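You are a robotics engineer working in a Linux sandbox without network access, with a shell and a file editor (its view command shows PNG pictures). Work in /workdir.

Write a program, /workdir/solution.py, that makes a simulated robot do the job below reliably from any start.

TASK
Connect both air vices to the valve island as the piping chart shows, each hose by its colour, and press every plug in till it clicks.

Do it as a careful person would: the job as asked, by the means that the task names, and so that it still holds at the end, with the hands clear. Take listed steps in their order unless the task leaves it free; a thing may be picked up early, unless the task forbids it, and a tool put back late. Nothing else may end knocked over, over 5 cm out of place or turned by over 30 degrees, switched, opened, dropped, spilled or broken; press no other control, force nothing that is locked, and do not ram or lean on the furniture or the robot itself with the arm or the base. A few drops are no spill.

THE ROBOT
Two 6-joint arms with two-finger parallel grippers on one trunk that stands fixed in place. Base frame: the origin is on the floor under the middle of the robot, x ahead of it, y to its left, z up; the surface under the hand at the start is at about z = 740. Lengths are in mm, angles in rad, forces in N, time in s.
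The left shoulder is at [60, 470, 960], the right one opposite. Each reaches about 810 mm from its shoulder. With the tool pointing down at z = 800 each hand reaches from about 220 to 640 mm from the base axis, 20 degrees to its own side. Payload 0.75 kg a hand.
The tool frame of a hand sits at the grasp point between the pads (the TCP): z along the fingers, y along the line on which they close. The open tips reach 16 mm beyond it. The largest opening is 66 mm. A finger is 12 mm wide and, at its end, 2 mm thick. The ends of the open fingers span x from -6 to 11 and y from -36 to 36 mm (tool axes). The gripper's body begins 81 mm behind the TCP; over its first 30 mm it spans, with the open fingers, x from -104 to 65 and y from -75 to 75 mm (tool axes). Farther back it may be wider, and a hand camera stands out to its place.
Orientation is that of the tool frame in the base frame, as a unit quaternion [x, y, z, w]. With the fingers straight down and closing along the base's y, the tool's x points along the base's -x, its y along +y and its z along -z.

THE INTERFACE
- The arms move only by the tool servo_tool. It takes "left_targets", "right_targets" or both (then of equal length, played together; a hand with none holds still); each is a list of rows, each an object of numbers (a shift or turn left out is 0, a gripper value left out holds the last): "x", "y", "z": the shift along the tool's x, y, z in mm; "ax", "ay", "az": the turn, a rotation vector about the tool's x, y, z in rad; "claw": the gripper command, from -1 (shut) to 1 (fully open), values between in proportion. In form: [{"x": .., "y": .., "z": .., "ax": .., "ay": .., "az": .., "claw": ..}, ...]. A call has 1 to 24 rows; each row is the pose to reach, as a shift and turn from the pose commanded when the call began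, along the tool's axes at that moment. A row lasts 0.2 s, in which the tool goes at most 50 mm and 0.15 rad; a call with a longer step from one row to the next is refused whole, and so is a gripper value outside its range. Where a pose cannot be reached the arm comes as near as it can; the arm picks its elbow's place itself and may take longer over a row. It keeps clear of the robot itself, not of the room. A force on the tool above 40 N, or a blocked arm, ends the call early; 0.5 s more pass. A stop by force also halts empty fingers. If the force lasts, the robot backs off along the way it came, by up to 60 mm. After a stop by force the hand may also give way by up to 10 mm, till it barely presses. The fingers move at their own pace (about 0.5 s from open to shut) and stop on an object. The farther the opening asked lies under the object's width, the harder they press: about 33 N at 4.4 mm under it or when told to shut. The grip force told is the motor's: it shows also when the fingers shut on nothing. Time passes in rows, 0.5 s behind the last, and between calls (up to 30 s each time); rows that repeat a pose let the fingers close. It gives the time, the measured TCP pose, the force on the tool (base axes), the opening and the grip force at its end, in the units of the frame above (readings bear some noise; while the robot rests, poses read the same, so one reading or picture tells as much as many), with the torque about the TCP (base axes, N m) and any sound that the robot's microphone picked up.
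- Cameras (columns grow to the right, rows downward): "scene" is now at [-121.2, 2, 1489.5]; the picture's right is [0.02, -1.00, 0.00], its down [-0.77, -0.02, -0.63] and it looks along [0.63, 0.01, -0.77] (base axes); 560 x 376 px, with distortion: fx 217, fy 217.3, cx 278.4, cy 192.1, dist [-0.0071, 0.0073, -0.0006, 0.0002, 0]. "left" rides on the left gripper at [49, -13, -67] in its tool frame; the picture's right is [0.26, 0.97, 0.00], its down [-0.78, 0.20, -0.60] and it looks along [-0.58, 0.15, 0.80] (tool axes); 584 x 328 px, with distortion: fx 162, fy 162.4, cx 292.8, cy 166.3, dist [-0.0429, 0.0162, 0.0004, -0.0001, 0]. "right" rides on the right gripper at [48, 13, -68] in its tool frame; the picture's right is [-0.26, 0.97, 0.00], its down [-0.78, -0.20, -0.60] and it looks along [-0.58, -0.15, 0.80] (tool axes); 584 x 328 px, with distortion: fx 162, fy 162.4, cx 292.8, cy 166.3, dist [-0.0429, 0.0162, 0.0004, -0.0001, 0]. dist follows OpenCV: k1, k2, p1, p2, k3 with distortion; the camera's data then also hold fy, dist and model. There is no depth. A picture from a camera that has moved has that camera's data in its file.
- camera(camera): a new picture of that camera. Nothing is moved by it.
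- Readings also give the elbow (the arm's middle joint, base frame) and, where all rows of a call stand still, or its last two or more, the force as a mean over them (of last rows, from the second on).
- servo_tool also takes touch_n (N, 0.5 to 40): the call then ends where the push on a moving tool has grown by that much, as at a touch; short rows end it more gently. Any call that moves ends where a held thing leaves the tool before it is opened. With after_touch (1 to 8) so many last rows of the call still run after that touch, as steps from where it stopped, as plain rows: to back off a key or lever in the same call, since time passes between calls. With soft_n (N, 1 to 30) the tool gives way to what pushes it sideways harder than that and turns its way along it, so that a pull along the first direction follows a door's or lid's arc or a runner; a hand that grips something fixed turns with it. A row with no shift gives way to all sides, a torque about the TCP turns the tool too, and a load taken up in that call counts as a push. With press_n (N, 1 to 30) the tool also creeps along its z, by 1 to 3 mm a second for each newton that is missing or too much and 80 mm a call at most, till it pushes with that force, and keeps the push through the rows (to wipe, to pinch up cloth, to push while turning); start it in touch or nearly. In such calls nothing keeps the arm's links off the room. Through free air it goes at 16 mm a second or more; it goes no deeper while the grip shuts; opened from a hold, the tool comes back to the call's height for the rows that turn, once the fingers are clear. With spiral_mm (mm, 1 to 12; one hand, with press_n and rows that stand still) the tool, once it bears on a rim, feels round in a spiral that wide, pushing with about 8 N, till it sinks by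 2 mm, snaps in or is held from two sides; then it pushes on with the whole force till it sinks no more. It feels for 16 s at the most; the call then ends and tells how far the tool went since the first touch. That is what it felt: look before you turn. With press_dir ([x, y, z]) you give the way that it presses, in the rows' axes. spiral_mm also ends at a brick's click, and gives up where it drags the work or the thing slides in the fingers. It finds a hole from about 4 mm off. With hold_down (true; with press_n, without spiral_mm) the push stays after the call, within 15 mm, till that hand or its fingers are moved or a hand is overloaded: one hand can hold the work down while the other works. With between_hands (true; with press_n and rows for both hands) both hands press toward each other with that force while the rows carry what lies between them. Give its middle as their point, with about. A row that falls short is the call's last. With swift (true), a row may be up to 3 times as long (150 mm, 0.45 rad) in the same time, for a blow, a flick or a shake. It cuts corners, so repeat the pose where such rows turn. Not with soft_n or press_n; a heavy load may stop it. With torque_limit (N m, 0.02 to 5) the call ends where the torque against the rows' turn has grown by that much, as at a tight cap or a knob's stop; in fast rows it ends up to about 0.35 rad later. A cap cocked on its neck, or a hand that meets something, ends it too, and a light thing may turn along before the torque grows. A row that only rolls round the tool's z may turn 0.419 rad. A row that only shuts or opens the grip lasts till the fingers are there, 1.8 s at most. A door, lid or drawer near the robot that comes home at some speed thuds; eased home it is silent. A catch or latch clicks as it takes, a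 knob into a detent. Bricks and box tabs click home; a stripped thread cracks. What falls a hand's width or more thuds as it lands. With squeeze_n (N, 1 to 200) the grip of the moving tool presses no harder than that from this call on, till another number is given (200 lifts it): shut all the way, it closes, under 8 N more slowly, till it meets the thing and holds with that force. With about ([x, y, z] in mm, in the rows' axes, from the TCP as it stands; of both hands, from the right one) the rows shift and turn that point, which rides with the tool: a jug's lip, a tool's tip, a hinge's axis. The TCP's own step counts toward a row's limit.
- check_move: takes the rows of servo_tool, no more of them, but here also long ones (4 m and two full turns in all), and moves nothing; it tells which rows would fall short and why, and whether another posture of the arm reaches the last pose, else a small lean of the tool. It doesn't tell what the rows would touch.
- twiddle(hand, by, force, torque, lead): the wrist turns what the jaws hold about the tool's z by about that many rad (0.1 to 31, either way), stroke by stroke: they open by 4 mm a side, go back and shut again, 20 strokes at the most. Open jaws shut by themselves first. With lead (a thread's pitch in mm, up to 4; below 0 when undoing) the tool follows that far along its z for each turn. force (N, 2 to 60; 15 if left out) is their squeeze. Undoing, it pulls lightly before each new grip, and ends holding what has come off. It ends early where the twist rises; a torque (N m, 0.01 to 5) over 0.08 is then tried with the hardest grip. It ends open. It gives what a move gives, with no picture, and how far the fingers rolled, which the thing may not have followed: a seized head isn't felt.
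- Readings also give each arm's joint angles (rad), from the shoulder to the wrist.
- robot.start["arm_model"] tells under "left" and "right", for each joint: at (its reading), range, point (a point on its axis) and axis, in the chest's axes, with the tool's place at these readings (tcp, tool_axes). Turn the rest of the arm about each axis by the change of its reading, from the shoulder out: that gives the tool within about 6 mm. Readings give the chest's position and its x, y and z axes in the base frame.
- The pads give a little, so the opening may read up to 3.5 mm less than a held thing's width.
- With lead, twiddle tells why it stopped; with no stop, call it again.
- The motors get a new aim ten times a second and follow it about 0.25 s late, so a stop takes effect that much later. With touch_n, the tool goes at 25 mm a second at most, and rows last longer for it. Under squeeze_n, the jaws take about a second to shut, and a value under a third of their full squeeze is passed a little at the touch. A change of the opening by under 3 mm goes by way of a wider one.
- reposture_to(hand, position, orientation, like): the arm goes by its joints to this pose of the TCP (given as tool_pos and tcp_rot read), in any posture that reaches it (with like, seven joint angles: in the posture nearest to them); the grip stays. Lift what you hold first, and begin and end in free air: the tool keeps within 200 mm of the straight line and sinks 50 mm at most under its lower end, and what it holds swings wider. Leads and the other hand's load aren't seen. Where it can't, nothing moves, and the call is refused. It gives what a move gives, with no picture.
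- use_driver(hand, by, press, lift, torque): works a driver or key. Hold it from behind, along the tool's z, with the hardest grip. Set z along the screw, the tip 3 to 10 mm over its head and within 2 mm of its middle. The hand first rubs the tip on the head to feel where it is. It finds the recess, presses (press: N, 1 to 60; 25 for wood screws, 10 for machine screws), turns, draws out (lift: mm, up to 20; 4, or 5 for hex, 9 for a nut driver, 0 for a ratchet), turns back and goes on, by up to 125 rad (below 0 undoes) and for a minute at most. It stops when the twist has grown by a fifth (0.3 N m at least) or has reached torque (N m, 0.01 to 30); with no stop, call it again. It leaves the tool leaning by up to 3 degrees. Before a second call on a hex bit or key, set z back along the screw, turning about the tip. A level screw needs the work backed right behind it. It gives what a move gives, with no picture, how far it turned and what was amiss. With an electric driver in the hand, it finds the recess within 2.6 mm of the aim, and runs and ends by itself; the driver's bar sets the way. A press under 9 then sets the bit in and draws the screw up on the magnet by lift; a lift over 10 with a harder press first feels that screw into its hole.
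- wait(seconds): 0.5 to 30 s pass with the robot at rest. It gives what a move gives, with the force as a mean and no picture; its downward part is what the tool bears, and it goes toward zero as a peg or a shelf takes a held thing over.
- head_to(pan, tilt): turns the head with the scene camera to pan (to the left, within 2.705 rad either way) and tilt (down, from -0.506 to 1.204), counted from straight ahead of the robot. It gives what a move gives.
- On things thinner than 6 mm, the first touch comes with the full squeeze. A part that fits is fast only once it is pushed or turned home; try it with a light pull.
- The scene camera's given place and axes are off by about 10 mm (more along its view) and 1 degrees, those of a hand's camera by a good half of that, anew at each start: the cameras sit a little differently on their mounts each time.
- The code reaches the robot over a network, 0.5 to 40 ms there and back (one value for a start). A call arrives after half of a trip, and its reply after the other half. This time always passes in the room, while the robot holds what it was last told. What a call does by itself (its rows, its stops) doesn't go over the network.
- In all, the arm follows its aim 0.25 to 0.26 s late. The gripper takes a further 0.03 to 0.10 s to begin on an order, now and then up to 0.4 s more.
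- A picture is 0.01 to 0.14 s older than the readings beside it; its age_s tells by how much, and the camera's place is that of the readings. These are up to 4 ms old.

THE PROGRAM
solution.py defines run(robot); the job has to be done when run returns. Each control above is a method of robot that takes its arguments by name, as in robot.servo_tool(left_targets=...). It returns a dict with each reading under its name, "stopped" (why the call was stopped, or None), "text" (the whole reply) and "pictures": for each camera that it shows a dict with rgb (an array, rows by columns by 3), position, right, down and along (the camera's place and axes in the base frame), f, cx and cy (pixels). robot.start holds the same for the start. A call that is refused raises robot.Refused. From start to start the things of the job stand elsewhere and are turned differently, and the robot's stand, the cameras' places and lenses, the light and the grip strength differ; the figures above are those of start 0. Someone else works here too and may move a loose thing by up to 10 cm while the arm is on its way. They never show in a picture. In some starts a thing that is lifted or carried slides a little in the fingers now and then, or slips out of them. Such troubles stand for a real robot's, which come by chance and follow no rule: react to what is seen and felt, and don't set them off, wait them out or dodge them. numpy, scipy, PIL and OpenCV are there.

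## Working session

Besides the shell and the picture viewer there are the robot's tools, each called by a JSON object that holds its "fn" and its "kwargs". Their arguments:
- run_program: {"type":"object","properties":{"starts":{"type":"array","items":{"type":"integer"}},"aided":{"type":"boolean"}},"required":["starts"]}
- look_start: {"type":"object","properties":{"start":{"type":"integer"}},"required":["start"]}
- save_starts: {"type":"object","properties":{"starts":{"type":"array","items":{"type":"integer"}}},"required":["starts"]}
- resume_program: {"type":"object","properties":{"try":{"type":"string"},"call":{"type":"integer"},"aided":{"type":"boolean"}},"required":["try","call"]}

Start 0 reads:
t: 0.0
left_tool_pos: [312.5, 167.7, 1091.5]
left_tcp_rot: [0.0, 1.0, 0.004, -0.004]
left_ft_force: [0.5, 0.2, 1.1]
left_moment: [0.05, 0.0, -0.05]
left_width: 66.0
left_grasp_force: 0.1
left_joint angles: [0.874, 0.133, 0.0, 1.297, 0.0, 1.723, 0.874]
left_elbow: [122.9, 394.1, 1249.0]
right_tool_pos: [346.8, -69.6, 997.6]
right_tcp_rot: [-0.001, 1.0, -0.005, -0.003]
right_ft_force: [0.0, -0.8, 0.3]
right_moment: [-0.01, 0.04, 0.02]
right_width: 66.0
right_grasp_force: 0.0
right_joint angles: [0.949, 0.496, 0.0, 1.07, 0.0, 1.59, 0.946]
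right_elbow: [173.9, -310.9, 1195.9]
chest position: [0.1, 0.1, 959.9]
chest axes: [[1.0, 0.0, 0.0], [0.0, 1.0, 0.0], [0.0, 0.0, 1.0]]
head pan, tilt: [0.023, 0.885]
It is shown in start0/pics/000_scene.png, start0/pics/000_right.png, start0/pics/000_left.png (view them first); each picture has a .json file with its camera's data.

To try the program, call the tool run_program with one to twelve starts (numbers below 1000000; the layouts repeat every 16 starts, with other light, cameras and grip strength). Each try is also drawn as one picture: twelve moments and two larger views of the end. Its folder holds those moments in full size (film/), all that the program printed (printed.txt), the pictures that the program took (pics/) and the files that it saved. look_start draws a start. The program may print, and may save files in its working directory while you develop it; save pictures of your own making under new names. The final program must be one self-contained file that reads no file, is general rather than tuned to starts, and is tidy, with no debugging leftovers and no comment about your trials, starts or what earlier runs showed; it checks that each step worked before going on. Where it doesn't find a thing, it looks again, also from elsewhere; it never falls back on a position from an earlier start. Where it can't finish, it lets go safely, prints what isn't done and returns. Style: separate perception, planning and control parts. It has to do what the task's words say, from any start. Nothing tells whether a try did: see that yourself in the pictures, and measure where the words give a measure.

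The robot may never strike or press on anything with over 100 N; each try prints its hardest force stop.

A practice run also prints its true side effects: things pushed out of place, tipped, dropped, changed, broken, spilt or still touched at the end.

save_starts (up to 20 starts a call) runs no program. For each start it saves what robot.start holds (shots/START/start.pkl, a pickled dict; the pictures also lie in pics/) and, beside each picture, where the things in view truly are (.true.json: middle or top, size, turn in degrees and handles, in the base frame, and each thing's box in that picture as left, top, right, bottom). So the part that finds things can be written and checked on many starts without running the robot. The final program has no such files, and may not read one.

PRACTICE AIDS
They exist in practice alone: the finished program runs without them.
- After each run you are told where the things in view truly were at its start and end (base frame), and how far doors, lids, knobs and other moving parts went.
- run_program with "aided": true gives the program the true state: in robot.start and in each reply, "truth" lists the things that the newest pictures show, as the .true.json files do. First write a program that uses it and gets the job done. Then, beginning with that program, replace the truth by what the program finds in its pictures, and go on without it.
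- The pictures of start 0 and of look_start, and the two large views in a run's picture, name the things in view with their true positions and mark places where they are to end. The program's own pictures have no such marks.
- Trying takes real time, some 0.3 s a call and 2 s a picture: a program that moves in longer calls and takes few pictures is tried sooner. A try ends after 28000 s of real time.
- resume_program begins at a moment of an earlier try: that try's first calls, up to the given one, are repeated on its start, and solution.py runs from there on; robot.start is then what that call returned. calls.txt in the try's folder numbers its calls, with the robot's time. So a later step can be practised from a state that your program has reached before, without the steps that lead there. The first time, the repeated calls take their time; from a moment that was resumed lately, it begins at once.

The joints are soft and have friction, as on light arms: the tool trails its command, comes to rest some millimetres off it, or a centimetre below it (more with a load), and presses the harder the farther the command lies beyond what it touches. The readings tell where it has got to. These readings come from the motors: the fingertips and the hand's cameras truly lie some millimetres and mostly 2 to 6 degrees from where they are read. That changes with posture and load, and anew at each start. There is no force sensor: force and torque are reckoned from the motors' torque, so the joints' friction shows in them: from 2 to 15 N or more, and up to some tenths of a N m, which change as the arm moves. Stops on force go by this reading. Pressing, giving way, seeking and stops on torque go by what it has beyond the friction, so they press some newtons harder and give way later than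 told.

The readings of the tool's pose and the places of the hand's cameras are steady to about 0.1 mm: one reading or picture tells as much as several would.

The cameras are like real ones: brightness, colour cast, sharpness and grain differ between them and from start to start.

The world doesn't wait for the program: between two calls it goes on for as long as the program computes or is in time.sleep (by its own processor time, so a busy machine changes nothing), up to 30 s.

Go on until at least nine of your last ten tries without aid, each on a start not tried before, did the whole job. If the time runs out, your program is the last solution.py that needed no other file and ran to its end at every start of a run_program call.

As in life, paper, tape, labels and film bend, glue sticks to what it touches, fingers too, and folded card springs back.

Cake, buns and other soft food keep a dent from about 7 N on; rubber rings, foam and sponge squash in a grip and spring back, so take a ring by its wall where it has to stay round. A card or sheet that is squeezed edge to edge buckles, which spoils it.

```bash
cd /workdir; ls -laR . | head -50; cat start0/pics/*.json; nproc; free -g; python3 -c "import cv2, scipy, numpy; print(cv2.__version__, scipy.__version__, numpy.__version__)"; pip list 2>/dev/null
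```

```text
.:
total 16
drwxr-xr-x  4 agent agent 4096 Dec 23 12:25 .
drwxr-xr-x 22 root  root  4096 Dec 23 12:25 ..
drwxr-xr-x  2 agent agent 4096 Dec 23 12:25 pics
drwxr-xr-x  3 agent agent 4096 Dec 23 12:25 start0

./pics:
total 8
drwxr-xr-x 2 agent agent 4096 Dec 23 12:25 .
drwxr-xr-x 4 agent agent 4096 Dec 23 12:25 ..

./start0:
total 12
drwxr-xr-x 3 agent agent 4096 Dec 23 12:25 .
drwxr-xr-x 4 agent agent 4096 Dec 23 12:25 ..
drwxr-xr-x 2 agent agent 4096 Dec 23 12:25 pics

./start0/pics:
total 844
drwxr-xr-x 2 agent agent   4096 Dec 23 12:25 .
drwxr-xr-x 3 agent agent   4096 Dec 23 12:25 ..
-rw-r--r-- 1 agent agent    271 Jan  1  1970 000_left.json
-rw-r--r-- 1 agent agent 273579 Jan  1  1970 000_left.png
-rw-r--r-- 1 agent agent    276 Jan  1  1970 000_right.json
-rw-r--r-- 1 agent agent 270198 Jan  1  1970 000_right.png
-rw-r--r-- 1 agent agent    272 Jan  1  1970 000_scene.json
-rw-r--r-- 1 agent agent 297363 Jan  1  1970 000_scene.png
{"position": [263.8, 155.5, 1159.1], "right": [-0.256, 0.9666, 0.0107], "down": [0.7796, 0.2, 0.5936], "along": [0.5717, 0.1603, -0.8046], "f": 162.0, "cx": 292.8, "cy": 166.3, "fy": 162.4, "dist": [-0.0429, 0.0162, 0.0004, -0.0001, 0], "model": "radial", "age_s": 0.018}{"position": [300.1, -56.8, 1065.3], "right": [0.2532, 0.9673, -0.0122], "down": [0.7807, -0.1969, 0.5931], "along": [0.5713, -0.1597, -0.805], "f": 162.0, "cx": 292.8, "cy": 166.3, "fy": 162.4, "dist": [-0.0429, 0.0162, 0.0004, -0.0001, 0], "model": "radial", "age_s": 0.027}{"position": [-121.2, 2.0, 1489.5], "right": [0.0231, -0.9997, 0.0], "down": [-0.7738, -0.0179, -0.6332], "along": [0.633, 0.0146, -0.774], "f": 217.0, "cx": 278.4, "cy": 192.1, "fy": 217.3, "dist": [-0.0071, 0.0073, -0.0006, 0.0002, 0], "model": "radial", "age_s": 0.025}2
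               total        used        free      shared  buff/cache   available
Mem:               3           0           3           0           0           3
Swap:              0           0           0
4.12.0 1.16.1 2.3.5
```

View /workdir/start0/pics/000_scene.png

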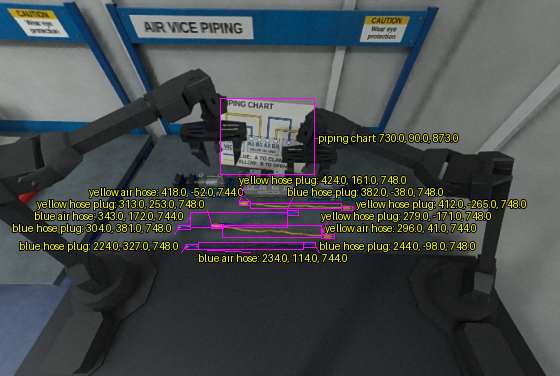

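View /workdir/start0/pics/000_right.png

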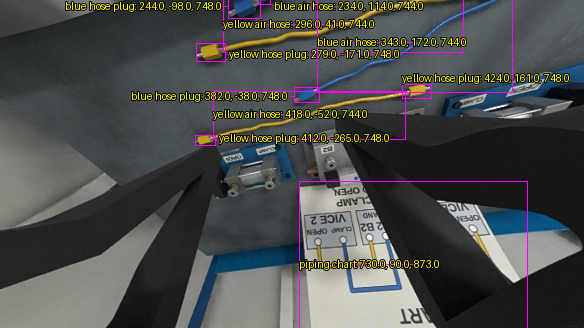

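View /workdir/start0/pics/000_left.png

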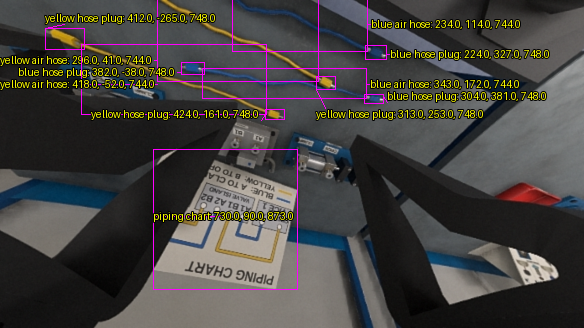

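{"fn": "save_starts", "kwargs": {"starts": [0,1,2,3,4,5,6,7,8,9,10,11,12,13,14,15]}}

```text
shots/0: start.pkl, pics/000_scene.true.json, pics/000_right.true.json, pics/000_left.true.json
shots/1: start.pkl, pics/000_scene.true.json, pics/000_right.true.json, pics/000_left.true.json
shots/2: start.pkl, pics/000_scene.true.json, pics/000_right.true.json, pics/000_left.true.json
shots/3: start.pkl, pics/000_scene.true.json, pics/000_right.true.json, pics/000_left.true.json
shots/4: start.pkl, pics/000_scene.true.json, pics/000_right.true.json, pics/000_left.true.json
shots/5: start.pkl, pics/000_scene.true.json, pics/000_right.true.json, pics/000_left.true.json
shots/6: start.pkl, pics/000_scene.true.json, pics/000_right.true.json, pics/000_left.true.json
shots/7: start.pkl, pics/000_scene.true.json, pics/000_right.true.json, pics/000_left.true.json
shots/8: start.pkl, pics/000_scene.true.json, pics/000_right.true.json, pics/000_left.true.json
shots/9: start.pkl, pics/000_scene.true.json, pics/000_right.true.json, pics/000_left.true.json
shots/10: start.pkl, pics/000_scene.true.json, pics/000_right.true.json, pics/000_left.true.json
shots/11: start.pkl, pics/000_scene.true.json, pics/000_right.true.json, pics/000_left.true.json
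shots/12: start.pkl, pics/000_scene.true.json, pics/000_right.true.json, pics/000_left.true.json
shots/13: start.pkl, pics/000_scene.true.json, pics/000_right.true.json, pics/000_left.true.json
shots/14: start.pkl, pics/000_scene.true.json, pics/000_right.true.json, pics/000_left.true.json
shots/15: start.pkl, pics/000_scene.true.json, pics/000_right.true.json, pics/000_left.true.json
```

{"fn": "look_start", "kwargs": {"start": 1}}

```text
t: 0.0
left_tool_pos: [378.5, 177.7, 1008.9]
left_tcp_rot: [0.0, 1.0, 0.004, -0.004]
left_ft_force: [-0.3, 0.8, 0.0]
left_moment: [-0.05, -0.02, 0.01]
left_width: 65.9
left_grasp_force: 0.1
left_joint angles: [0.742, 0.265, 0.0, 1.389, 0.0, 1.499, 0.742]
left_elbow: [160.0, 378.1, 1234.2]
right_tool_pos: [332.4, -122.2, 1045.6]
right_tcp_rot: [-0.001, 1.0, -0.005, -0.004]
right_ft_force: [-1.0, -0.9, -0.4]
right_moment: [-0.02, -0.02, -0.01]
right_width: 65.9
right_grasp_force: 0.0
right_joint angles: [0.906, 0.297, 0.0, 1.22, 0.0, 1.637, 0.904]
right_elbow: [149.2, -356.0, 1229.1]
chest position: [0.0, 0.2, 959.9]
chest axes: [[1.0, 0.0004, 0.0], [-0.0004, 1.0, 0.0], [0.0, 0.0, 1.0]]
head pan, tilt: [0.204, 0.761]
pictures: runs/002_start1/pics/000_scene.png, runs/002_start1/pics/000_right.png, runs/002_start1/pics/000_left.png
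```

```bash
cd /workdir; cat shots/0/pics/000_scene.true.json; echo; cat shots/0/pics/000_left.true.json; echo; python3 -c "
import pickle
d=pickle.load(open('shots/0/start.pkl','rb'))
for k,v in d.items():
    if k=='pictures':
        for c,p in v.items(): print(c,{a:(b if a!='rgb' else b.shape) for a,b in p.items()})
    else: print(k,v)
"; ls shots/0/pics
```

```text
{"time_s": 0.0, "things": [{"name": "blue air hose", "centre": [234.0, 114.0, 744.0], "corners": [[225.0, 304.0, 748.0], [243.0, -75.0, 748.0], [243.0, -75.0, 748.0], [225.0, 304.0, 748.0]], "top_z": 748.0, "box": [198, 242, 303, 249]}, {"name": "blue hose plug", "centre": [224.0, 327.0, 748.0], "size": [16.0, 18.0, 46.0], "yaw": -145.0, "tilt": 90, "foot_top_z": [740.0, 756.0], "box": [185, 244, 198, 249]}, {"name": "blue hose plug", "centre": [244.0, -98.0, 748.0], "size": [16.0, 18.0, 46.0], "yaw": -124.0, "tilt": 90, "foot_top_z": [740.0, 756.0], "box": [303, 242, 315, 247]}, {"name": "yellow air hose", "centre": [296.0, 41.0, 744.0], "corners": [[280.0, -148.0, 748.0], [280.0, -148.0, 748.0], [311.0, 230.0, 748.0], [311.0, 230.0, 748.0]], "top_z": 748.0, "box": [222, 225, 321, 237]}, {"name": "yellow hose plug", "centre": [313.0, 253.0, 748.0], "size": [16.0, 18.0, 46.0], "yaw": 3.0, "tilt": 90, "foot_top_z": [740.0, 756.0], "box": [211, 224, 223, 228]}, {"name": "yellow hose plug", "centre": [279.0, -171.0, 748.0], "size": [16.0, 18.0, 46.0], "yaw": -163.0, "tilt": 90, "foot_top_z": [740.0, 756.0], "box": [321, 234, 334, 238]}, {"name": "blue air hose", "centre": [343.0, 172.0, 744.0], "corners": [[308.0, 358.0, 748.0], [377.0, -15.0, 748.0], [377.0, -15.0, 748.0], [308.0, 358.0, 748.0]], "top_z": 748.0, "box": [190, 212, 287, 227]}, {"name": "blue hose plug", "centre": [304.0, 381.0, 748.0], "size":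 [16.0, 18.0, 46.0], "yaw": -132.0, "tilt": 90, "foot_top_z": [740.0, 756.0], "box": [178, 225, 190, 229]}, {"name": "blue hose plug", "centre": [382.0, -38.0, 748.0], "size": [16.0, 18.0, 46.0], "yaw": -117.0, "tilt": 90, "foot_top_z": [740.0, 756.0], "box": [287, 210, 298, 215]}, {"name": "yellow air hose", "centre": [418.0, -52.0, 744.0], "corners": [[423.0, 138.0, 748.0], [413.0, -242.0, 748.0], [413.0, -242.0, 748.0], [423.0, 138.0, 748.0]], "top_z": 748.0, "box": [250, 203, 341, 208]}, {"name": "yellow hose plug", "centre": [424.0, 161.0, 748.0], "size": [16.0, 18.0, 46.0], "yaw": -150.0, "tilt": 90, "foot_top_z": [740.0, 756.0], "box": [239, 201, 250, 205]}, {"name": "yellow hose plug", "centre": [412.0, -265.0, 748.0], "size": [16.0, 18.0, 46.0], "yaw": -150.0, "tilt": 90, "foot_top_z": [740.0, 756.0], "box": [341, 206, 352, 210]}, {"name": "piping chart", "centre": [730.0, 90.0, 873.0], "size": [420.0, 193.0, 265.0], "yaw": -98.0, "tilt": 0, "foot_top_z": [740.0, 1005.0], "box": [220, 98, 314, 174]}]}
{"time_s": 0.0, "things": [{"name": "blue air hose", "centre": [234.0, 114.0, 744.0], "corners": [[225.0, 304.0, 748.0], [243.0, -75.0, 748.0], [243.0, -75.0, 748.0], [225.0, 304.0, 748.0]], "top_z": 748.0, "box": [232, -1, 367, 51]}, {"name": "blue hose plug", "centre": [224.0, 327.0, 748.0], "size": [16.0, 18.0, 46.0], "yaw": -145.0, "tilt": 90, "foot_top_z": [740.0, 756.0], "box": [365, 45, 386, 59]}, {"name": "blue hose plug", "centre": [244.0, -98.0, 748.0], "size": [16.0, 18.0, 46.0], "yaw": -124.0, "tilt": 90, "foot_top_z": [740.0, 756.0]}, {"name": "yellow air hose", "centre": [296.0, 41.0, 744.0], "corners": [[280.0, -148.0, 748.0], [280.0, -148.0, 748.0], [311.0, 230.0, 748.0], [311.0, 230.0, 748.0]], "top_z": 748.0, "box": [157, -2, 318, 81]}, {"name": "yellow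 hose plug", "centre": [313.0, 253.0, 748.0], "size": [16.0, 18.0, 46.0], "yaw": 3.0, "tilt": 90, "foot_top_z": [740.0, 756.0], "box": [316, 76, 335, 89]}, {"name": "yellow hose plug", "centre": [279.0, -171.0, 748.0], "size": [16.0, 18.0, 46.0], "yaw": -163.0, "tilt": 90, "foot_top_z": [740.0, 756.0]}, {"name": "blue air hose", "centre": [343.0, 172.0, 744.0], "corners": [[308.0, 358.0, 748.0], [377.0, -15.0, 748.0], [377.0, -15.0, 748.0], [308.0, 358.0, 748.0]], "top_z": 748.0, "box": [202, 68, 366, 98]}, {"name": "blue hose plug", "centre": [304.0, 381.0, 748.0], "size": [16.0, 18.0, 46.0], "yaw": -132.0, "tilt": 90, "foot_top_z": [740.0, 756.0], "box": [364, 94, 383, 103]}, {"name": "blue hose plug", "centre": [382.0, -38.0, 748.0], "size": [16.0, 18.0, 46.0], "yaw": -117.0, "tilt": 90, "foot_top_z": [740.0, 756.0], "box": [181, 62, 204, 74]}, {"name": "yellow air hose", "centre": [418.0, -52.0, 744.0], "corners": [[423.0, 138.0, 748.0], [413.0, -242.0, 748.0], [413.0, -242.0, 748.0], [423.0, 138.0, 748.0]], "top_z": 748.0, "box": [81, 44, 266, 114]}, {"name": "yellow hose plug", "centre": [424.0, 161.0, 748.0], "size": [16.0, 18.0, 46.0], "yaw": -150.0, "tilt": 90, "foot_top_z": [740.0, 756.0], "box": [265, 109, 284, 119]}, {"name": "yellow hose plug", "centre": [412.0, -265.0, 748.0], "size": [16.0, 18.0, 46.0], "yaw": -150.0, "tilt": 90, "foot_top_z": [740.0, 756.0], "box": [45, 28, 84, 49]}, {"name": "piping chart", "centre": [730.0, 90.0, 873.0], "size": [420.0, 193.0, 265.0], "yaw": -98.0, "tilt": 0, "foot_top_z": [740.0, 1005.0], "box": [153, 149, 297, 289]}]}
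stopped None
text t: 0.0
left_tool_pos: [312.5, 167.7, 1091.5]
left_tcp_rot: [0.0, 1.0, 0.004, -0.004]
left_ft_force: [0.5, 0.2, 1.1]
left_moment: [0.05, 0.0, -0.05]
left_width: 66.0
left_grasp_force: 0.1
left_joint angles: [0.874, 0.133, 0.0, 1.297, 0.0, 1.723, 0.874]
left_elbow: [122.9, 394.1, 1249.0]
right_tool_pos: [346.8, -69.6, 997.6]
right_tcp_rot: [-0.001, 1.0, -0.005, -0.003]
right_ft_force: [0.0, -0.8, 0.3]
right_moment: [-0.01, 0.04, 0.02]
right_width: 66.0
right_grasp_force: 0.0
right_joint angles: [0.949, 0.496, 0.0, 1.07, 0.0, 1.59, 0.946]
right_elbow: [173.9, -310.9, 1195.9]
chest position: [0.1, 0.1, 959.9]
chest axes: [[1.0, 0.0, 0.0], [0.0, 1.0, 0.0], [0.0, 0.0, 1.0]]
head pan, tilt: [0.023, 0.885]
t 0.0
left_tool_pos [312.5, 167.7, 1091.5]
left_tcp_rot [0.0, 1.0, 0.004, -0.004]
left_ft_force [0.5, 0.2, 1.1]
left_moment [0.05, 0.0, -0.05]
left_width 66.0
left_grasp_force 0.1
left_joint angles [0.874, 0.133, 0.0, 1.297, 0.0, 1.723, 0.874]
left_elbow [122.9, 394.1, 1249.0]
right_tool_pos [346.8, -69.6, 997.6]
right_tcp_rot [-0.001, 1.0, -0.005, -0.003]
right_ft_force [0.0, -0.8, 0.3]
right_moment [-0.01, 0.04, 0.02]
right_width 66.0
right_grasp_force 0.0
right_joint angles [0.949, 0.496, 0.0, 1.07, 0.0, 1.59, 0.946]
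right_elbow [173.9, -310.9, 1195.9]
chest position [0.1, 0.1, 959.9]
chest axes [[1.0, 0.0, 0.0], [0.0, 1.0, 0.0], [0.0, 0.0, 1.0]]
head pan, tilt [0.023, 0.885]
scene {'position': array([-121.2,    2. , 1489.5]), 'right': array([ 0.0231, -0.9997,  0.    ]), 'down': array([-0.7738, -0.0179, -0.6332]), 'along': array([ 0.633 ,  0.0146, -0.774 ]), 'f': 217.0, 'cx': 278.4, 'cy': 192.1, 'fy': 217.3, 'dist': array([-0.0071,  0.0073, -0.0006,  0.0002,  0.    ]), 'model': 'radial', 'age_s': 0.025, 'rgb': (376, 560, 3)}
right {'position': array([ 300.1,  -56.8, 1065.3]), 'right': array([ 0.2532,  0.9673, -0.0122]), 'down': array([ 0.7807, -0.1969,  0.5931]), 'along': array([ 0.5713, -0.1597, -0.805 ]), 'f': 162.0, 'cx': 292.8, 'cy': 166.3, 'fy': 162.4, 'dist': array([-0.0429,  0.0162,  0.0004, -0.0001,  0.    ]), 'model': 'radial', 'age_s': 0.027, 'rgb': (328, 584, 3)}
left {'position': array([ 263.8,  155.5, 1159.1]), 'right': array([-0.256 ,  0.9666,  0.0107]), 'down': array([0.7796, 0.2   , 0.5936]), 'along': array([ 0.5717,  0.1603, -0.8046]), 'f': 162.0, 'cx': 292.8, 'cy': 166.3, 'fy': 162.4, 'dist': array([-0.0429,  0.0162,  0.0004, -0.0001,  0.    ]), 'model': 'radial', 'age_s': 0.018, 'rgb': (328, 584, 3)}
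arm_model {'left': {'at': [0.87493, 0.13352, 0.0, 1.29713, 0.0, 1.72299, 0.87389], 'range': [[-3.05433, 3.05433], [-1.81514, 1.22173], [0.0, 0.0], [0.03491, 3.10669], [-3.05433, 3.05433], [-1.8326, 2.19911], [-3.05433, 3.05433]], 'point': [[60.0, 470.0, -48.0], [60.0, 470.0, 0.0], [60.0, 470.0, 0.0], [123.4, 394.1, 289.4], [250.4, 242.1, 317.4], [313.8, 166.1, 331.3], [313.0, 167.0, 226.6]], 'axis': [[0.0, 0.0, -1.0], [0.7675, 0.641, 0.0], [0.0, 0.0, 0.0], [0.7675, 0.641, 0.0], [-0.6347, 0.76, -0.1398], [0.7675, 0.641, 0.0001], [0.0076, -0.0093, 0.9999]], 'slides': [False, False, False, False, False, False, False], 'tcp': [312.4, 167.9, 131.6], 'tool_axes': [[-1.0, 0.0003, 0.0069], [0.0004, 1.0, 0.0093], [-0.0069, 0.0093, -0.9999]]}, 'right': {'at': [0.94894, 0.49567, 0.0, 1.06919, 0.0007, 1.59017, 0.94579], 'range': [[-3.05433, 3.05433], [-1.81514, 1.22173], [0.0, 0.0], [0.03491, 3.10669], [-3.05433, 3.05433], [-1.8326, 2.19911], [-3.05433, 3.05433]], 'point': [[60.0, -470.0, -48.1], [60.0, -470.0, 0.0], [60.0, -470.0, 0.0], [173.6, -311.4, 235.6], [290.1, -148.9, 236.8], [348.4, -67.6, 237.3], [347.5, -68.7, 132.6]], 'axis': [[0.0, 0.0, 1.0], [-0.8128, 0.5825, 0.0], [0.0, 0.0, 0.0], [-0.8128, 0.5825, 0.0], [0.5825, 0.8128, 0.0059], [-0.8128, 0.5825, 0.0007], [-0.0085, -0.0106, -0.9999]], 'slides': [False, False, False, False, False, False, False], 'tcp': [346.8, -69.7, 37.6], 'tool_axes': [[-1.0, -0.0024, 0.0077], [-0.0025, 0.9999, -0.0106], [-0.0077, -0.0106, -0.9999]]}}
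000_left.json
000_left.png
000_left.true.json
000_right.json
000_right.png
000_right.true.json
000_scene.json
000_scene.png
000_scene.true.json
```

```bash
cd /workdir; mkdir -p v; python3 -c "
import cv2, numpy as np
ims=[cv2.imread(f'shots/{i}/pics/000_scene.png') for i in range(16)]
print([i.shape for i in ims])
for k in range(2):
    g=np.vstack([np.hstack(ims[k*8+r*2:k*8+r*2+2]) for r in range(4)])
    cv2.imwrite(f'v/scene{k}.png',g)
"
```

```text
[(376, 560, 3), (376, 560, 3), (376, 560, 3), (376, 560, 3), (376, 560, 3), (376, 560, 3), (376, 560, 3), (376, 560, 3), (376, 560, 3), (376, 560, 3), (376, 560, 3), (376, 560, 3), (376, 560, 3), (376, 560, 3), (376, 560, 3), (376, 560, 3)]
```

View /workdir/v/scene0.png

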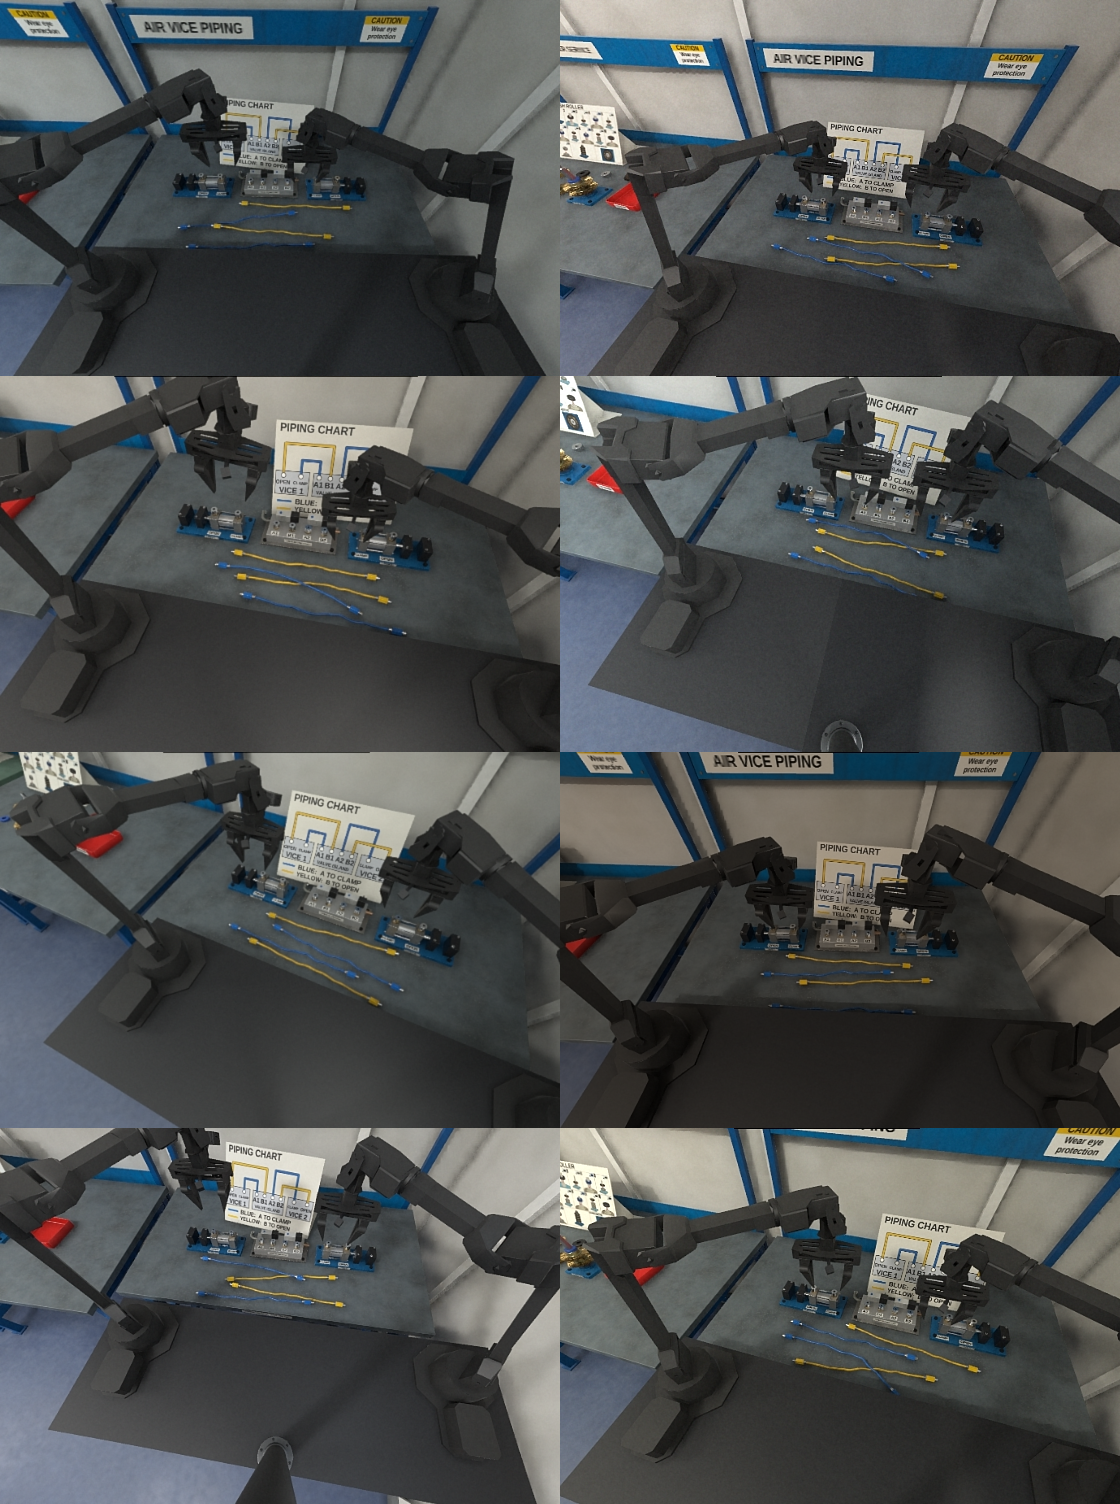

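View /workdir/v/scene1.png

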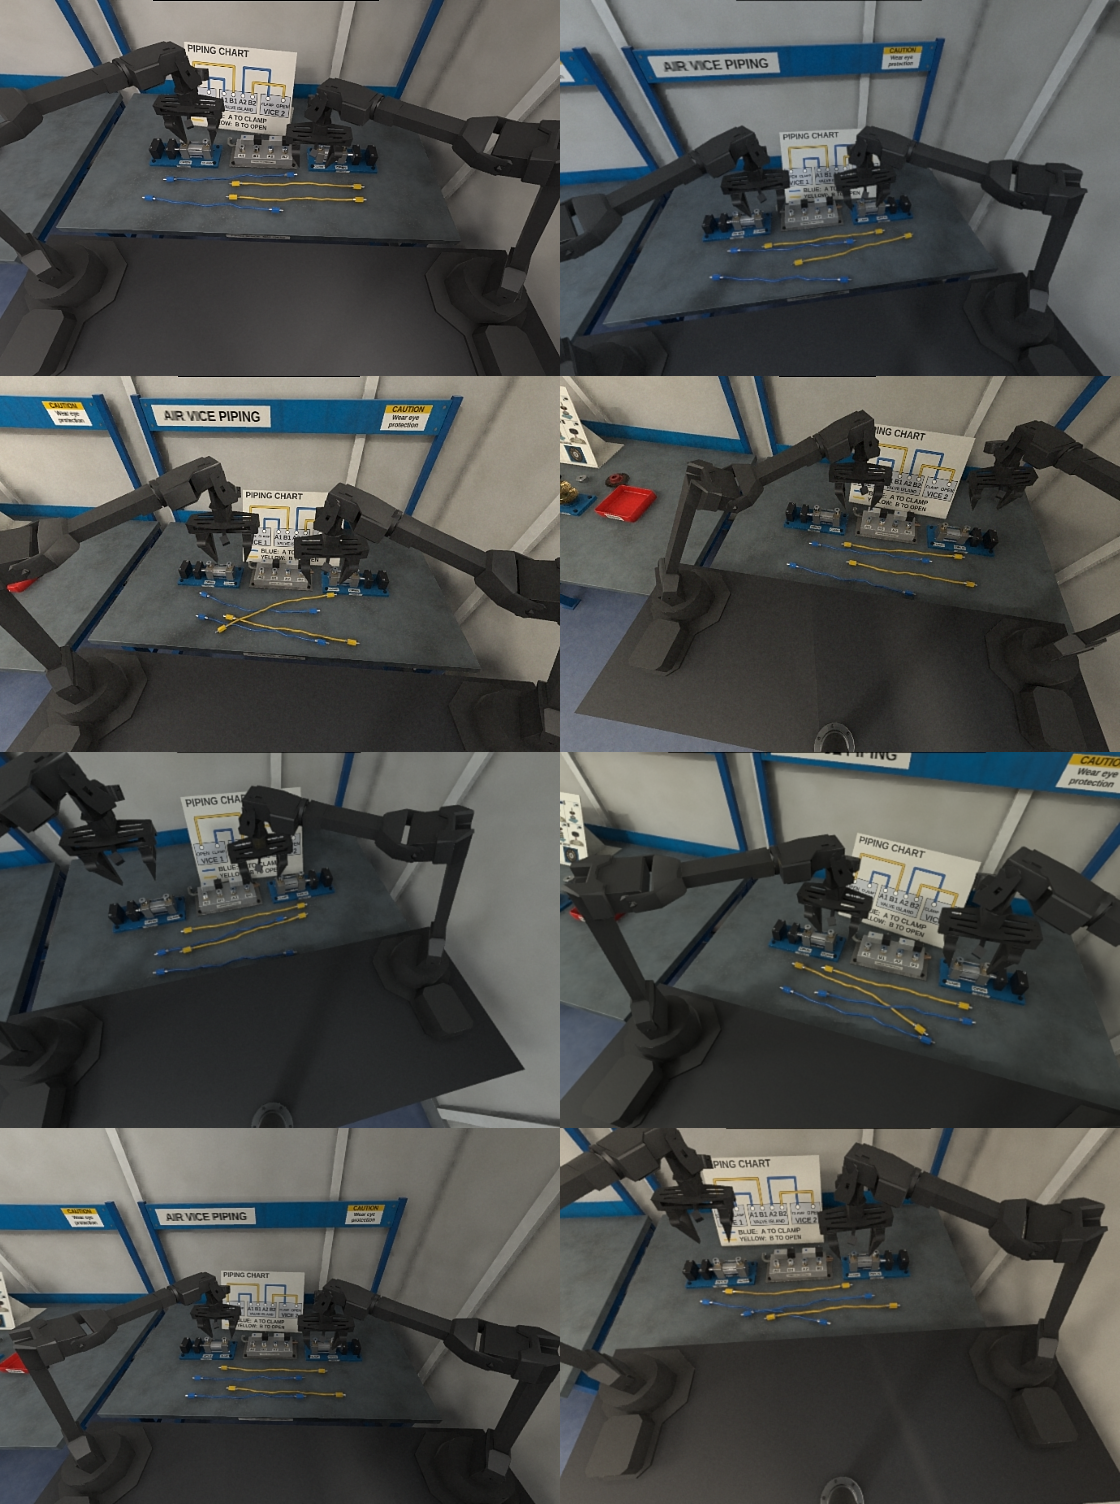

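```bash
cd /workdir; python3 -c "
import json,pickle
for i in range(16):
    seen={}
    for c in ['scene','left','right']:
        for t in json.load(open(f'shots/{i}/pics/000_{c}.true.json'))['things']:
            seen[(t['name'],tuple(t['centre']))]=t
    d=pickle.load(open(f'shots/{i}/start.pkl','rb'))
    print(i, d['left_tool_pos'],d['right_tool_pos'],d['chest position'],d['head pan, tilt'], d['pictures']['scene']['f'], d['pictures']['left']['f'], d['pictures']['right']['f'])
    s=''
    for (n,c),t in seen.items():
        if 'plug' in n: s+=' %s%s'%(n[0],[int(x) for x in c])
        elif 'hose' not in n: s+=' %s %s %s'%(n,c,t.get('yaw'))
    print('   ',s)
"
python3 -c "
import cv2
im=cv2.imread('/workdir/shots/2/pics/000_scene.png')[30:230,160:450]
cv2.imwrite('/workdir/v/a.png',cv2.resize(im,None,fx=4,fy=4,interpolation=cv2.INTER_CUBIC))
import numpy as np
ims=[np.hstack([cv2.imread(f'shots/{i}/pics/000_{c}.png') for c in ['left','right']]) for i in [1,2,4,10]]
cv2.imwrite('/workdir/v/b.png',np.vstack(ims))
"
```

```text
0 [312.5, 167.7, 1091.5] [346.8, -69.6, 997.6] [0.1, 0.1, 959.9] [0.023, 0.885] 217.0 162.0 162.0
     b[224, 327, 748] b[244, -98, 748] y[313, 253, 748] y[279, -171, 748] b[304, 381, 748] b[382, -38, 748] y[424, 161, 748] y[412, -265, 748] piping chart (730.0, 90.0, 873.0) -98.0
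1 [378.5, 177.7, 1008.9] [332.4, -122.2, 1045.6] [0.0, 0.2, 959.9] [0.204, 0.761] 229.7 162.0 162.0
     b[309, 349, 748] b[261, -74, 748] y[296, 138, 748] y[347, -285, 748] b[368, 226, 748] b[299, -193, 749] y[385, 160, 748] y[423, -265, 748] piping chart (763.0, 48.0, 873.0) -92.0
2 [303.4, 183.3, 1093.5] [345.5, -76.6, 975.5] [0.0, 0.1, 960.1] [0.208, 0.944] 288.2 162.0 162.0
     b[261, 175, 748] b[230, -250, 748] y[321, 210, 748] y[321, -214, 748] b[350, 278, 748] b[272, -135, 749] y[408, 245, 748] y[395, -181, 748] piping chart (714.0, -28.0, 873.0) -86.0
3 [268.6, 109.0, 1082.2] [274.2, -95.2, 1066.9] [-0.0, -0.1, 960.0] [0.237, 1.054] 252.5 162.0 162.0
     b[266, 282, 748] b[212, -139, 748] y[310, 209, 748] y[239, -212, 748] b[427, 269, 748] b[379, -149, 749] y[387, 220, 748] y[400, -205, 748]
4 [337.2, 320.6, 1036.7] [349.4, -57.7, 1024.7] [0.0, -0.1, 960.1] [0.419, 1.002] 258.5 162.0 162.0
     b[300, 405, 748] b[292, -21, 748] y[274, 317, 748] y[234, -107, 748] b[360, 267, 748] b[307, -156, 748] y[401, 307, 748] y[427, -118, 748] piping chart (712.0, 179.0, 873.0) -87.0
5 [313.4, 164.2, 1039.3] [264.0, -119.7, 1085.8] [-0.1, 0.1, 960.1] [0.059, 0.878] 245.7 162.0 162.0
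     b[222, 232, 748] b[224, -194, 748] y[316, 157, 748] y[344, -269, 748] b[342, 288, 748] b[372, -137, 748] y[425, 216, 748] y[403, -210, 748]
6 [381.9, 275.4, 1078.5] [343.7, -86.1, 1044.4] [-0.0, -0.0, 960.2] [0.15, 1.091] 215.4 162.0 162.0
     b[286, 382, 748] b[310, -43, 748] y[346, 259, 748] y[319, -166, 748] b[465, 422, 748] b[422, -1, 748] y[373, 287, 748] y[445, -132, 748]
7 [312.4, 167.6, 1054.5] [334.6, -115.1, 1000.9] [-0.0, 0.1, 960.1] [0.302, 0.897] 251.0 162.0 162.0
     b[322, 328, 748] b[216, -69, 749] y[239, 254, 748] y[299, -167, 748] b[388, 325, 748] b[361, -100, 748] y[428, 125, 748] y[373, -298, 748] piping chart (718.0, -102.0, 873.0) -91.0
8 [366.6, 202.2, 1020.5] [341.9, -91.6, 976.0] [0.1, 0.0, 960.0] [0.03, 0.948] 264.2 162.0 162.0
     b[361, 431, 748] b[331, 6, 748] y[376, 153, 748] y[382, -273, 748] b[442, 383, 748] b[481, -41, 748] y[432, 152, 748] y[437, -274, 748]
9 [332.6, 122.7, 1053.2] [328.4, -132.0, 1036.7] [-0.1, 0.0, 960.0] [-0.147, 0.745] 245.2 162.0 162.0
     b[345, 340, 748] b[276, -80, 748] y[362, 71, 748] y[419, -351, 748] b[445, 300, 748] b[424, -126, 748] y[448, 180, 748] y[456, -247, 748]
10 [314.0, 165.0, 1092.9] [283.3, -61.9, 1061.9] [-0.2, -0.1, 959.9] [0.077, 0.791] 242.5 162.0 162.0
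     b[359, 329, 748] b[294, -92, 748] y[365, 231, 748] y[300, -191, 748] b[459, 350, 748] b[414, -68, 748] y[315, 246, 749] y[493, -135, 748]
11 [352.9, 31.6, 1021.2] [422.9, -324.5, 1009.0] [-0.0, -0.0, 960.0] [0.168, 1.037] 233.6 162.0 162.0
     b[281, 240, 748] b[242, -184, 748] y[331, 27, 748] y[315, -399, 748] b[390, 181, 748] b[388, -245, 748] y[409, 57, 748] y[428, -368, 748] piping chart (729.0, -131.0, 873.0) -94.0
12 [307.8, 176.5, 1105.1] [336.7, -107.0, 1011.9] [-0.1, 0.0, 960.0] [-0.258, 1.04] 243.4 162.0 162.0
     b[261, 264, 748] b[232, -161, 748] y[324, 177, 748] y[372, -246, 748] b[333, 261, 748] b[375, -163, 748] y[404, 170, 748] y[419, -256, 748] piping chart (701.0, -110.0, 873.0) -94.0
13 [319.0, 153.9, 1036.3] [260.9, -126.6, 1084.3] [-0.0, -0.1, 960.1] [0.276, 0.852] 288.0 162.0 162.0
     b[305, 294, 748] b[262, -130, 748] y[403, 293, 748] y[288, -113, 748] b[322, 187, 748] b[350, -238, 748] y[417, 196, 748] y[400, -230, 748]
14 [397.6, 204.8, 1013.4] [330.5, -128.2, 1033.9] [0.1, -0.1, 960.0] [0.023, 0.691] 215.4 162.0 162.0
     b[321, 356, 748] b[326, -70, 748] y[357, 203, 748] y[334, -222, 748] b[403, 356, 748] b[410, -70, 748] y[457, 257, 748] y[446, -169, 748] piping chart (795.0, 108.0, 873.0) -93.0
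15 [330.4, 256.1, 1077.1] [283.3, -60.7, 1050.1] [-0.0, -0.0, 959.9] [-0.063, 1.038] 249.1 162.0 162.0
     b[385, 436, 748] b[276, 24, 748] y[307, 205, 749] y[326, -220, 748] b[326, 286, 749] b[372, -138, 748] y[427, 363, 748] y[426, -62, 748]
```

View /workdir/v/a.png

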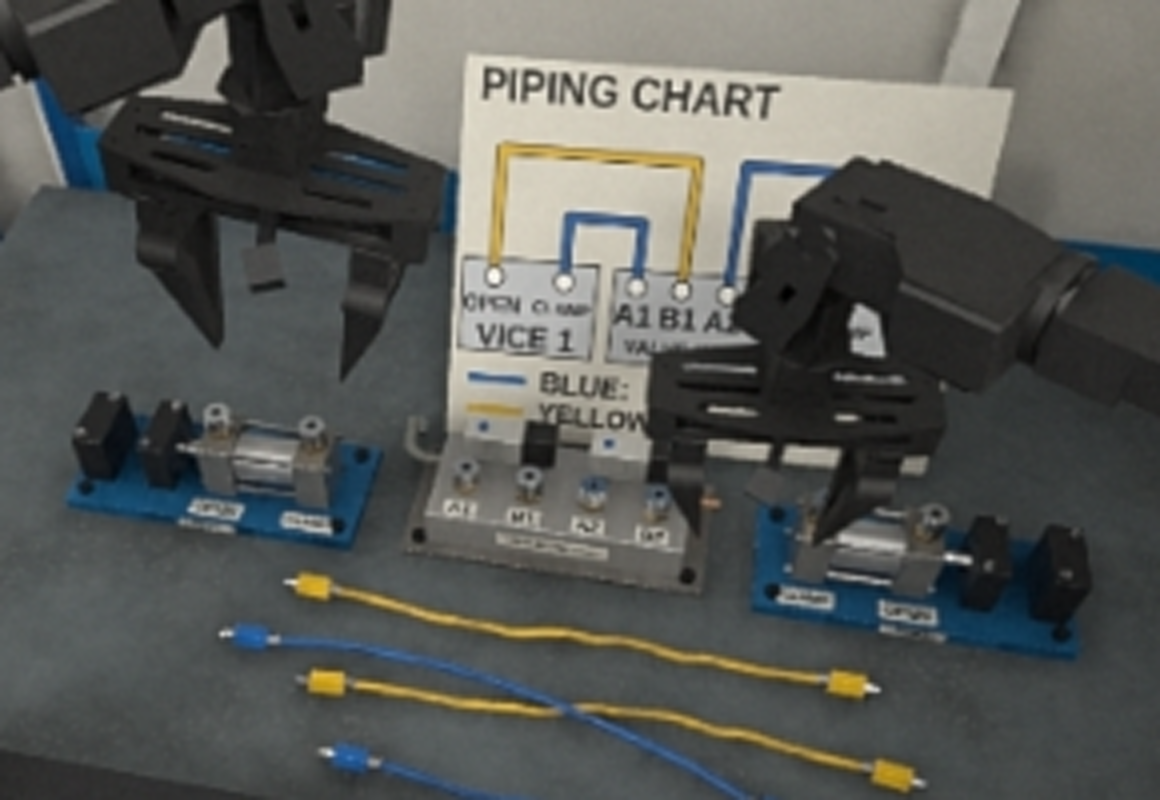

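View /workdir/v/b.png

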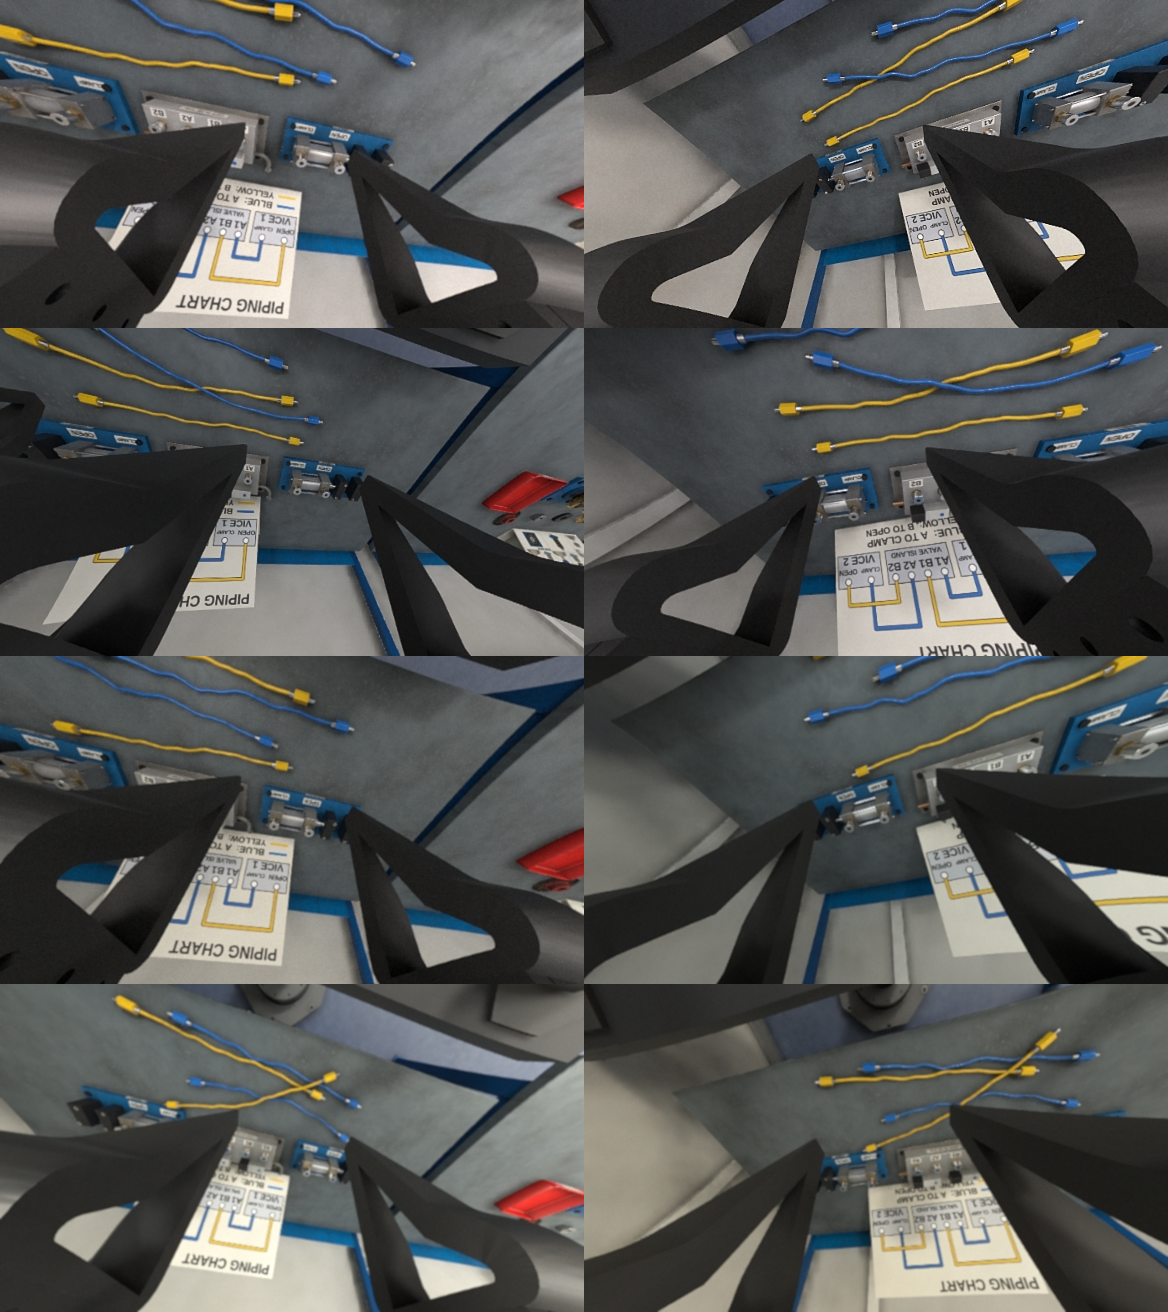

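```bash
mkdir -p /workdir/dev && cd /workdir/dev && cat > lib0.py <<'EOF'
import numpy as np, cv2, pickle
from scipy.spatial.transform import Rotation as Rot

def unit(v):
    v=np.asarray(v,float); return v/np.linalg.norm(v)
def frame(z,x):
    z=unit(z); x=np.asarray(x,float); x=unit(x-z*(x@z)); return np.column_stack([x,np.cross(z,x),z])
def rv(v): return Rot.from_rotvec(v).as_matrix()
def logR(R): return Rot.from_matrix(R).as_rotvec()
D=np.radians
def pitched(pitch,yaw=0):
    # tool z is `pitch` from vertical towards heading yaw; camera below
    return rv([0,0,D(yaw)])@rv([0,-D(pitch),0])@np.diag([-1.,1,-1])

class Bot:
    def __init__(s,robot):
        s.r=robot; s.last=robot.start; s.log=[]
    def pose(s,h):
        return np.array(s.last[h+'_tool_pos']),Rot.from_quat(s.last[h+'_tcp_rot']).as_matrix()
    def upd(s,res):
        if 'left_tool_pos' in res or 'right_tool_pos' in res:
            s.last={**s.last,**res}
        return res
    def show(s,h,tag=''):
        l=s.last
        print(tag,h,'t',l['t'],'pos',l[h+'_tool_pos'],'q',l[h+'_tcp_rot'],'F',l[h+'_ft_force'],'M',l[h+'_moment'],'w',l[h+'_width'],l[h+'_grasp_force'],'J',l[h+'_joint angles'],'stop',l['stopped'])
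    def rows(s,h,p,R,n,claw=None):
        p0,R0=s.pose(h)
        dp=R0.T@(np.asarray(p,float)-p0); dr=logR(R0.T@R)
        out=[]
        for i in range(1,n+1):
            f=i/n
            row=dict(zip(['x','y','z','ax','ay','az'],map(float,np.r_[dp*f,dr*f])))
            if claw is not None: row['claw']=claw
            out.append(row)
        return out
    def move(s,goals,step=30,astep=0.12,claw=None,hold=0,**kw):
        for it in range(4):
            n=1
            for h,(p,R) in goals.items():
                p0,R0=s.pose(h)
                n=max(n,int(np.ceil(np.linalg.norm(p-p0)/step)),int(np.ceil(np.linalg.norm(logR(R0.T@R))/astep)))
            args={}
            for h,(p,R) in goals.items():
                rows=s.rows(h,p,R,n,claw)
                rows=(rows+[rows[-1]]*hold)[:24]
                args[h+'_targets']=rows
            res=s.upd(s.r.servo_tool(**args,**kw))
            if n<=24 or res['stopped']: break
        return res
    def rel(s,h,dp=(0,0,0),dr=(0,0,0),**kw):
        p,R=s.pose(h)
        return s.move({h:(p+np.array(dp,float),rv(dr)@R)},**kw)
    def claw(s,h,c,**kw):
        return s.upd(s.r.servo_tool(**{h+'_targets':[{'claw':c}]*2},**kw))
    def pic(s,cam,name):
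        res=s.upd(s.r.camera(camera=cam))
        d=dict(res['pictures'][cam]); d['reading']={k:v for k,v in s.last.items() if k not in('pictures','text')}
        d['truth']=res.get('truth')
        pickle.dump(d,open(name+'.pkl','wb'))
        cv2.imwrite(name+'.png',d['rgb'][:,:,::-1])
        return d
EOF
cat > e1.py <<'EOF'
def run(robot):
    b=Bot(robot)
    print([k for k in robot.start])
    res=b.move({'left':(np.array([330,380,1000.]),pitched(0)),'right':(np.array([330,-380,1000.]),pitched(0))})
    print(res['text']); print(list(res), list(res.get('pictures',{})))
    res=b.upd(robot.head_to(pan=0,tilt=0.9)); print(res['text'],list(res.get('pictures',{})))
    res=robot.camera(camera='scene'); print(res['text'],list(res))
    b.pic('scene','s0')
    for i,(p,pi,ya) in enumerate([([480,210,900],20,0),([490,210,850],40,0),([500,210,835],55,0),([490,100,850],40,0),([490,30,850],40,0),([500,30,835],55,0),([480,30,900],20,0)]):
        R=pitched(pi,ya)
        b.move({'left':(np.array(p,float),R)}); b.show('left',str(p))
        print('  err',b.pose('left')[0]-p,np.degrees(logR(b.pose('left')[1]@R.T)))
        b.pic('left',f'l{i}')
    b.move({'left':(np.array([380,100,880.]),pitched(20))})
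    b.move({'right':(np.array([400,-150,880.]),pitched(50,80))}); b.show('right')
    b.pic('right','r0'); b.pic('scene','s1')
    b.claw('left',-1); b.show('left'); b.pic('left','lshut'); b.pic('right','r1')
    b.claw('left',-0.5); b.show('left'); b.pic('left','lhalf')
    # small step response
    for ax in range(3):
        for d in [1,1,1,1,2,2,-1,-1,-1,-1,-2,-2]:
            p0,R0=b.pose('left'); dp=np.zeros(3); dp[ax]=d
            b.rel('left',dp); p1,R1=b.pose('left')
            print(ax,d,np.round(p1-p0,1),np.round(np.degrees(logR(R1@R0.T)),2),b.last['left_ft_force'])
EOF
cat lib0.py e1.py > ../solution.py
```

```text
(no output)
```

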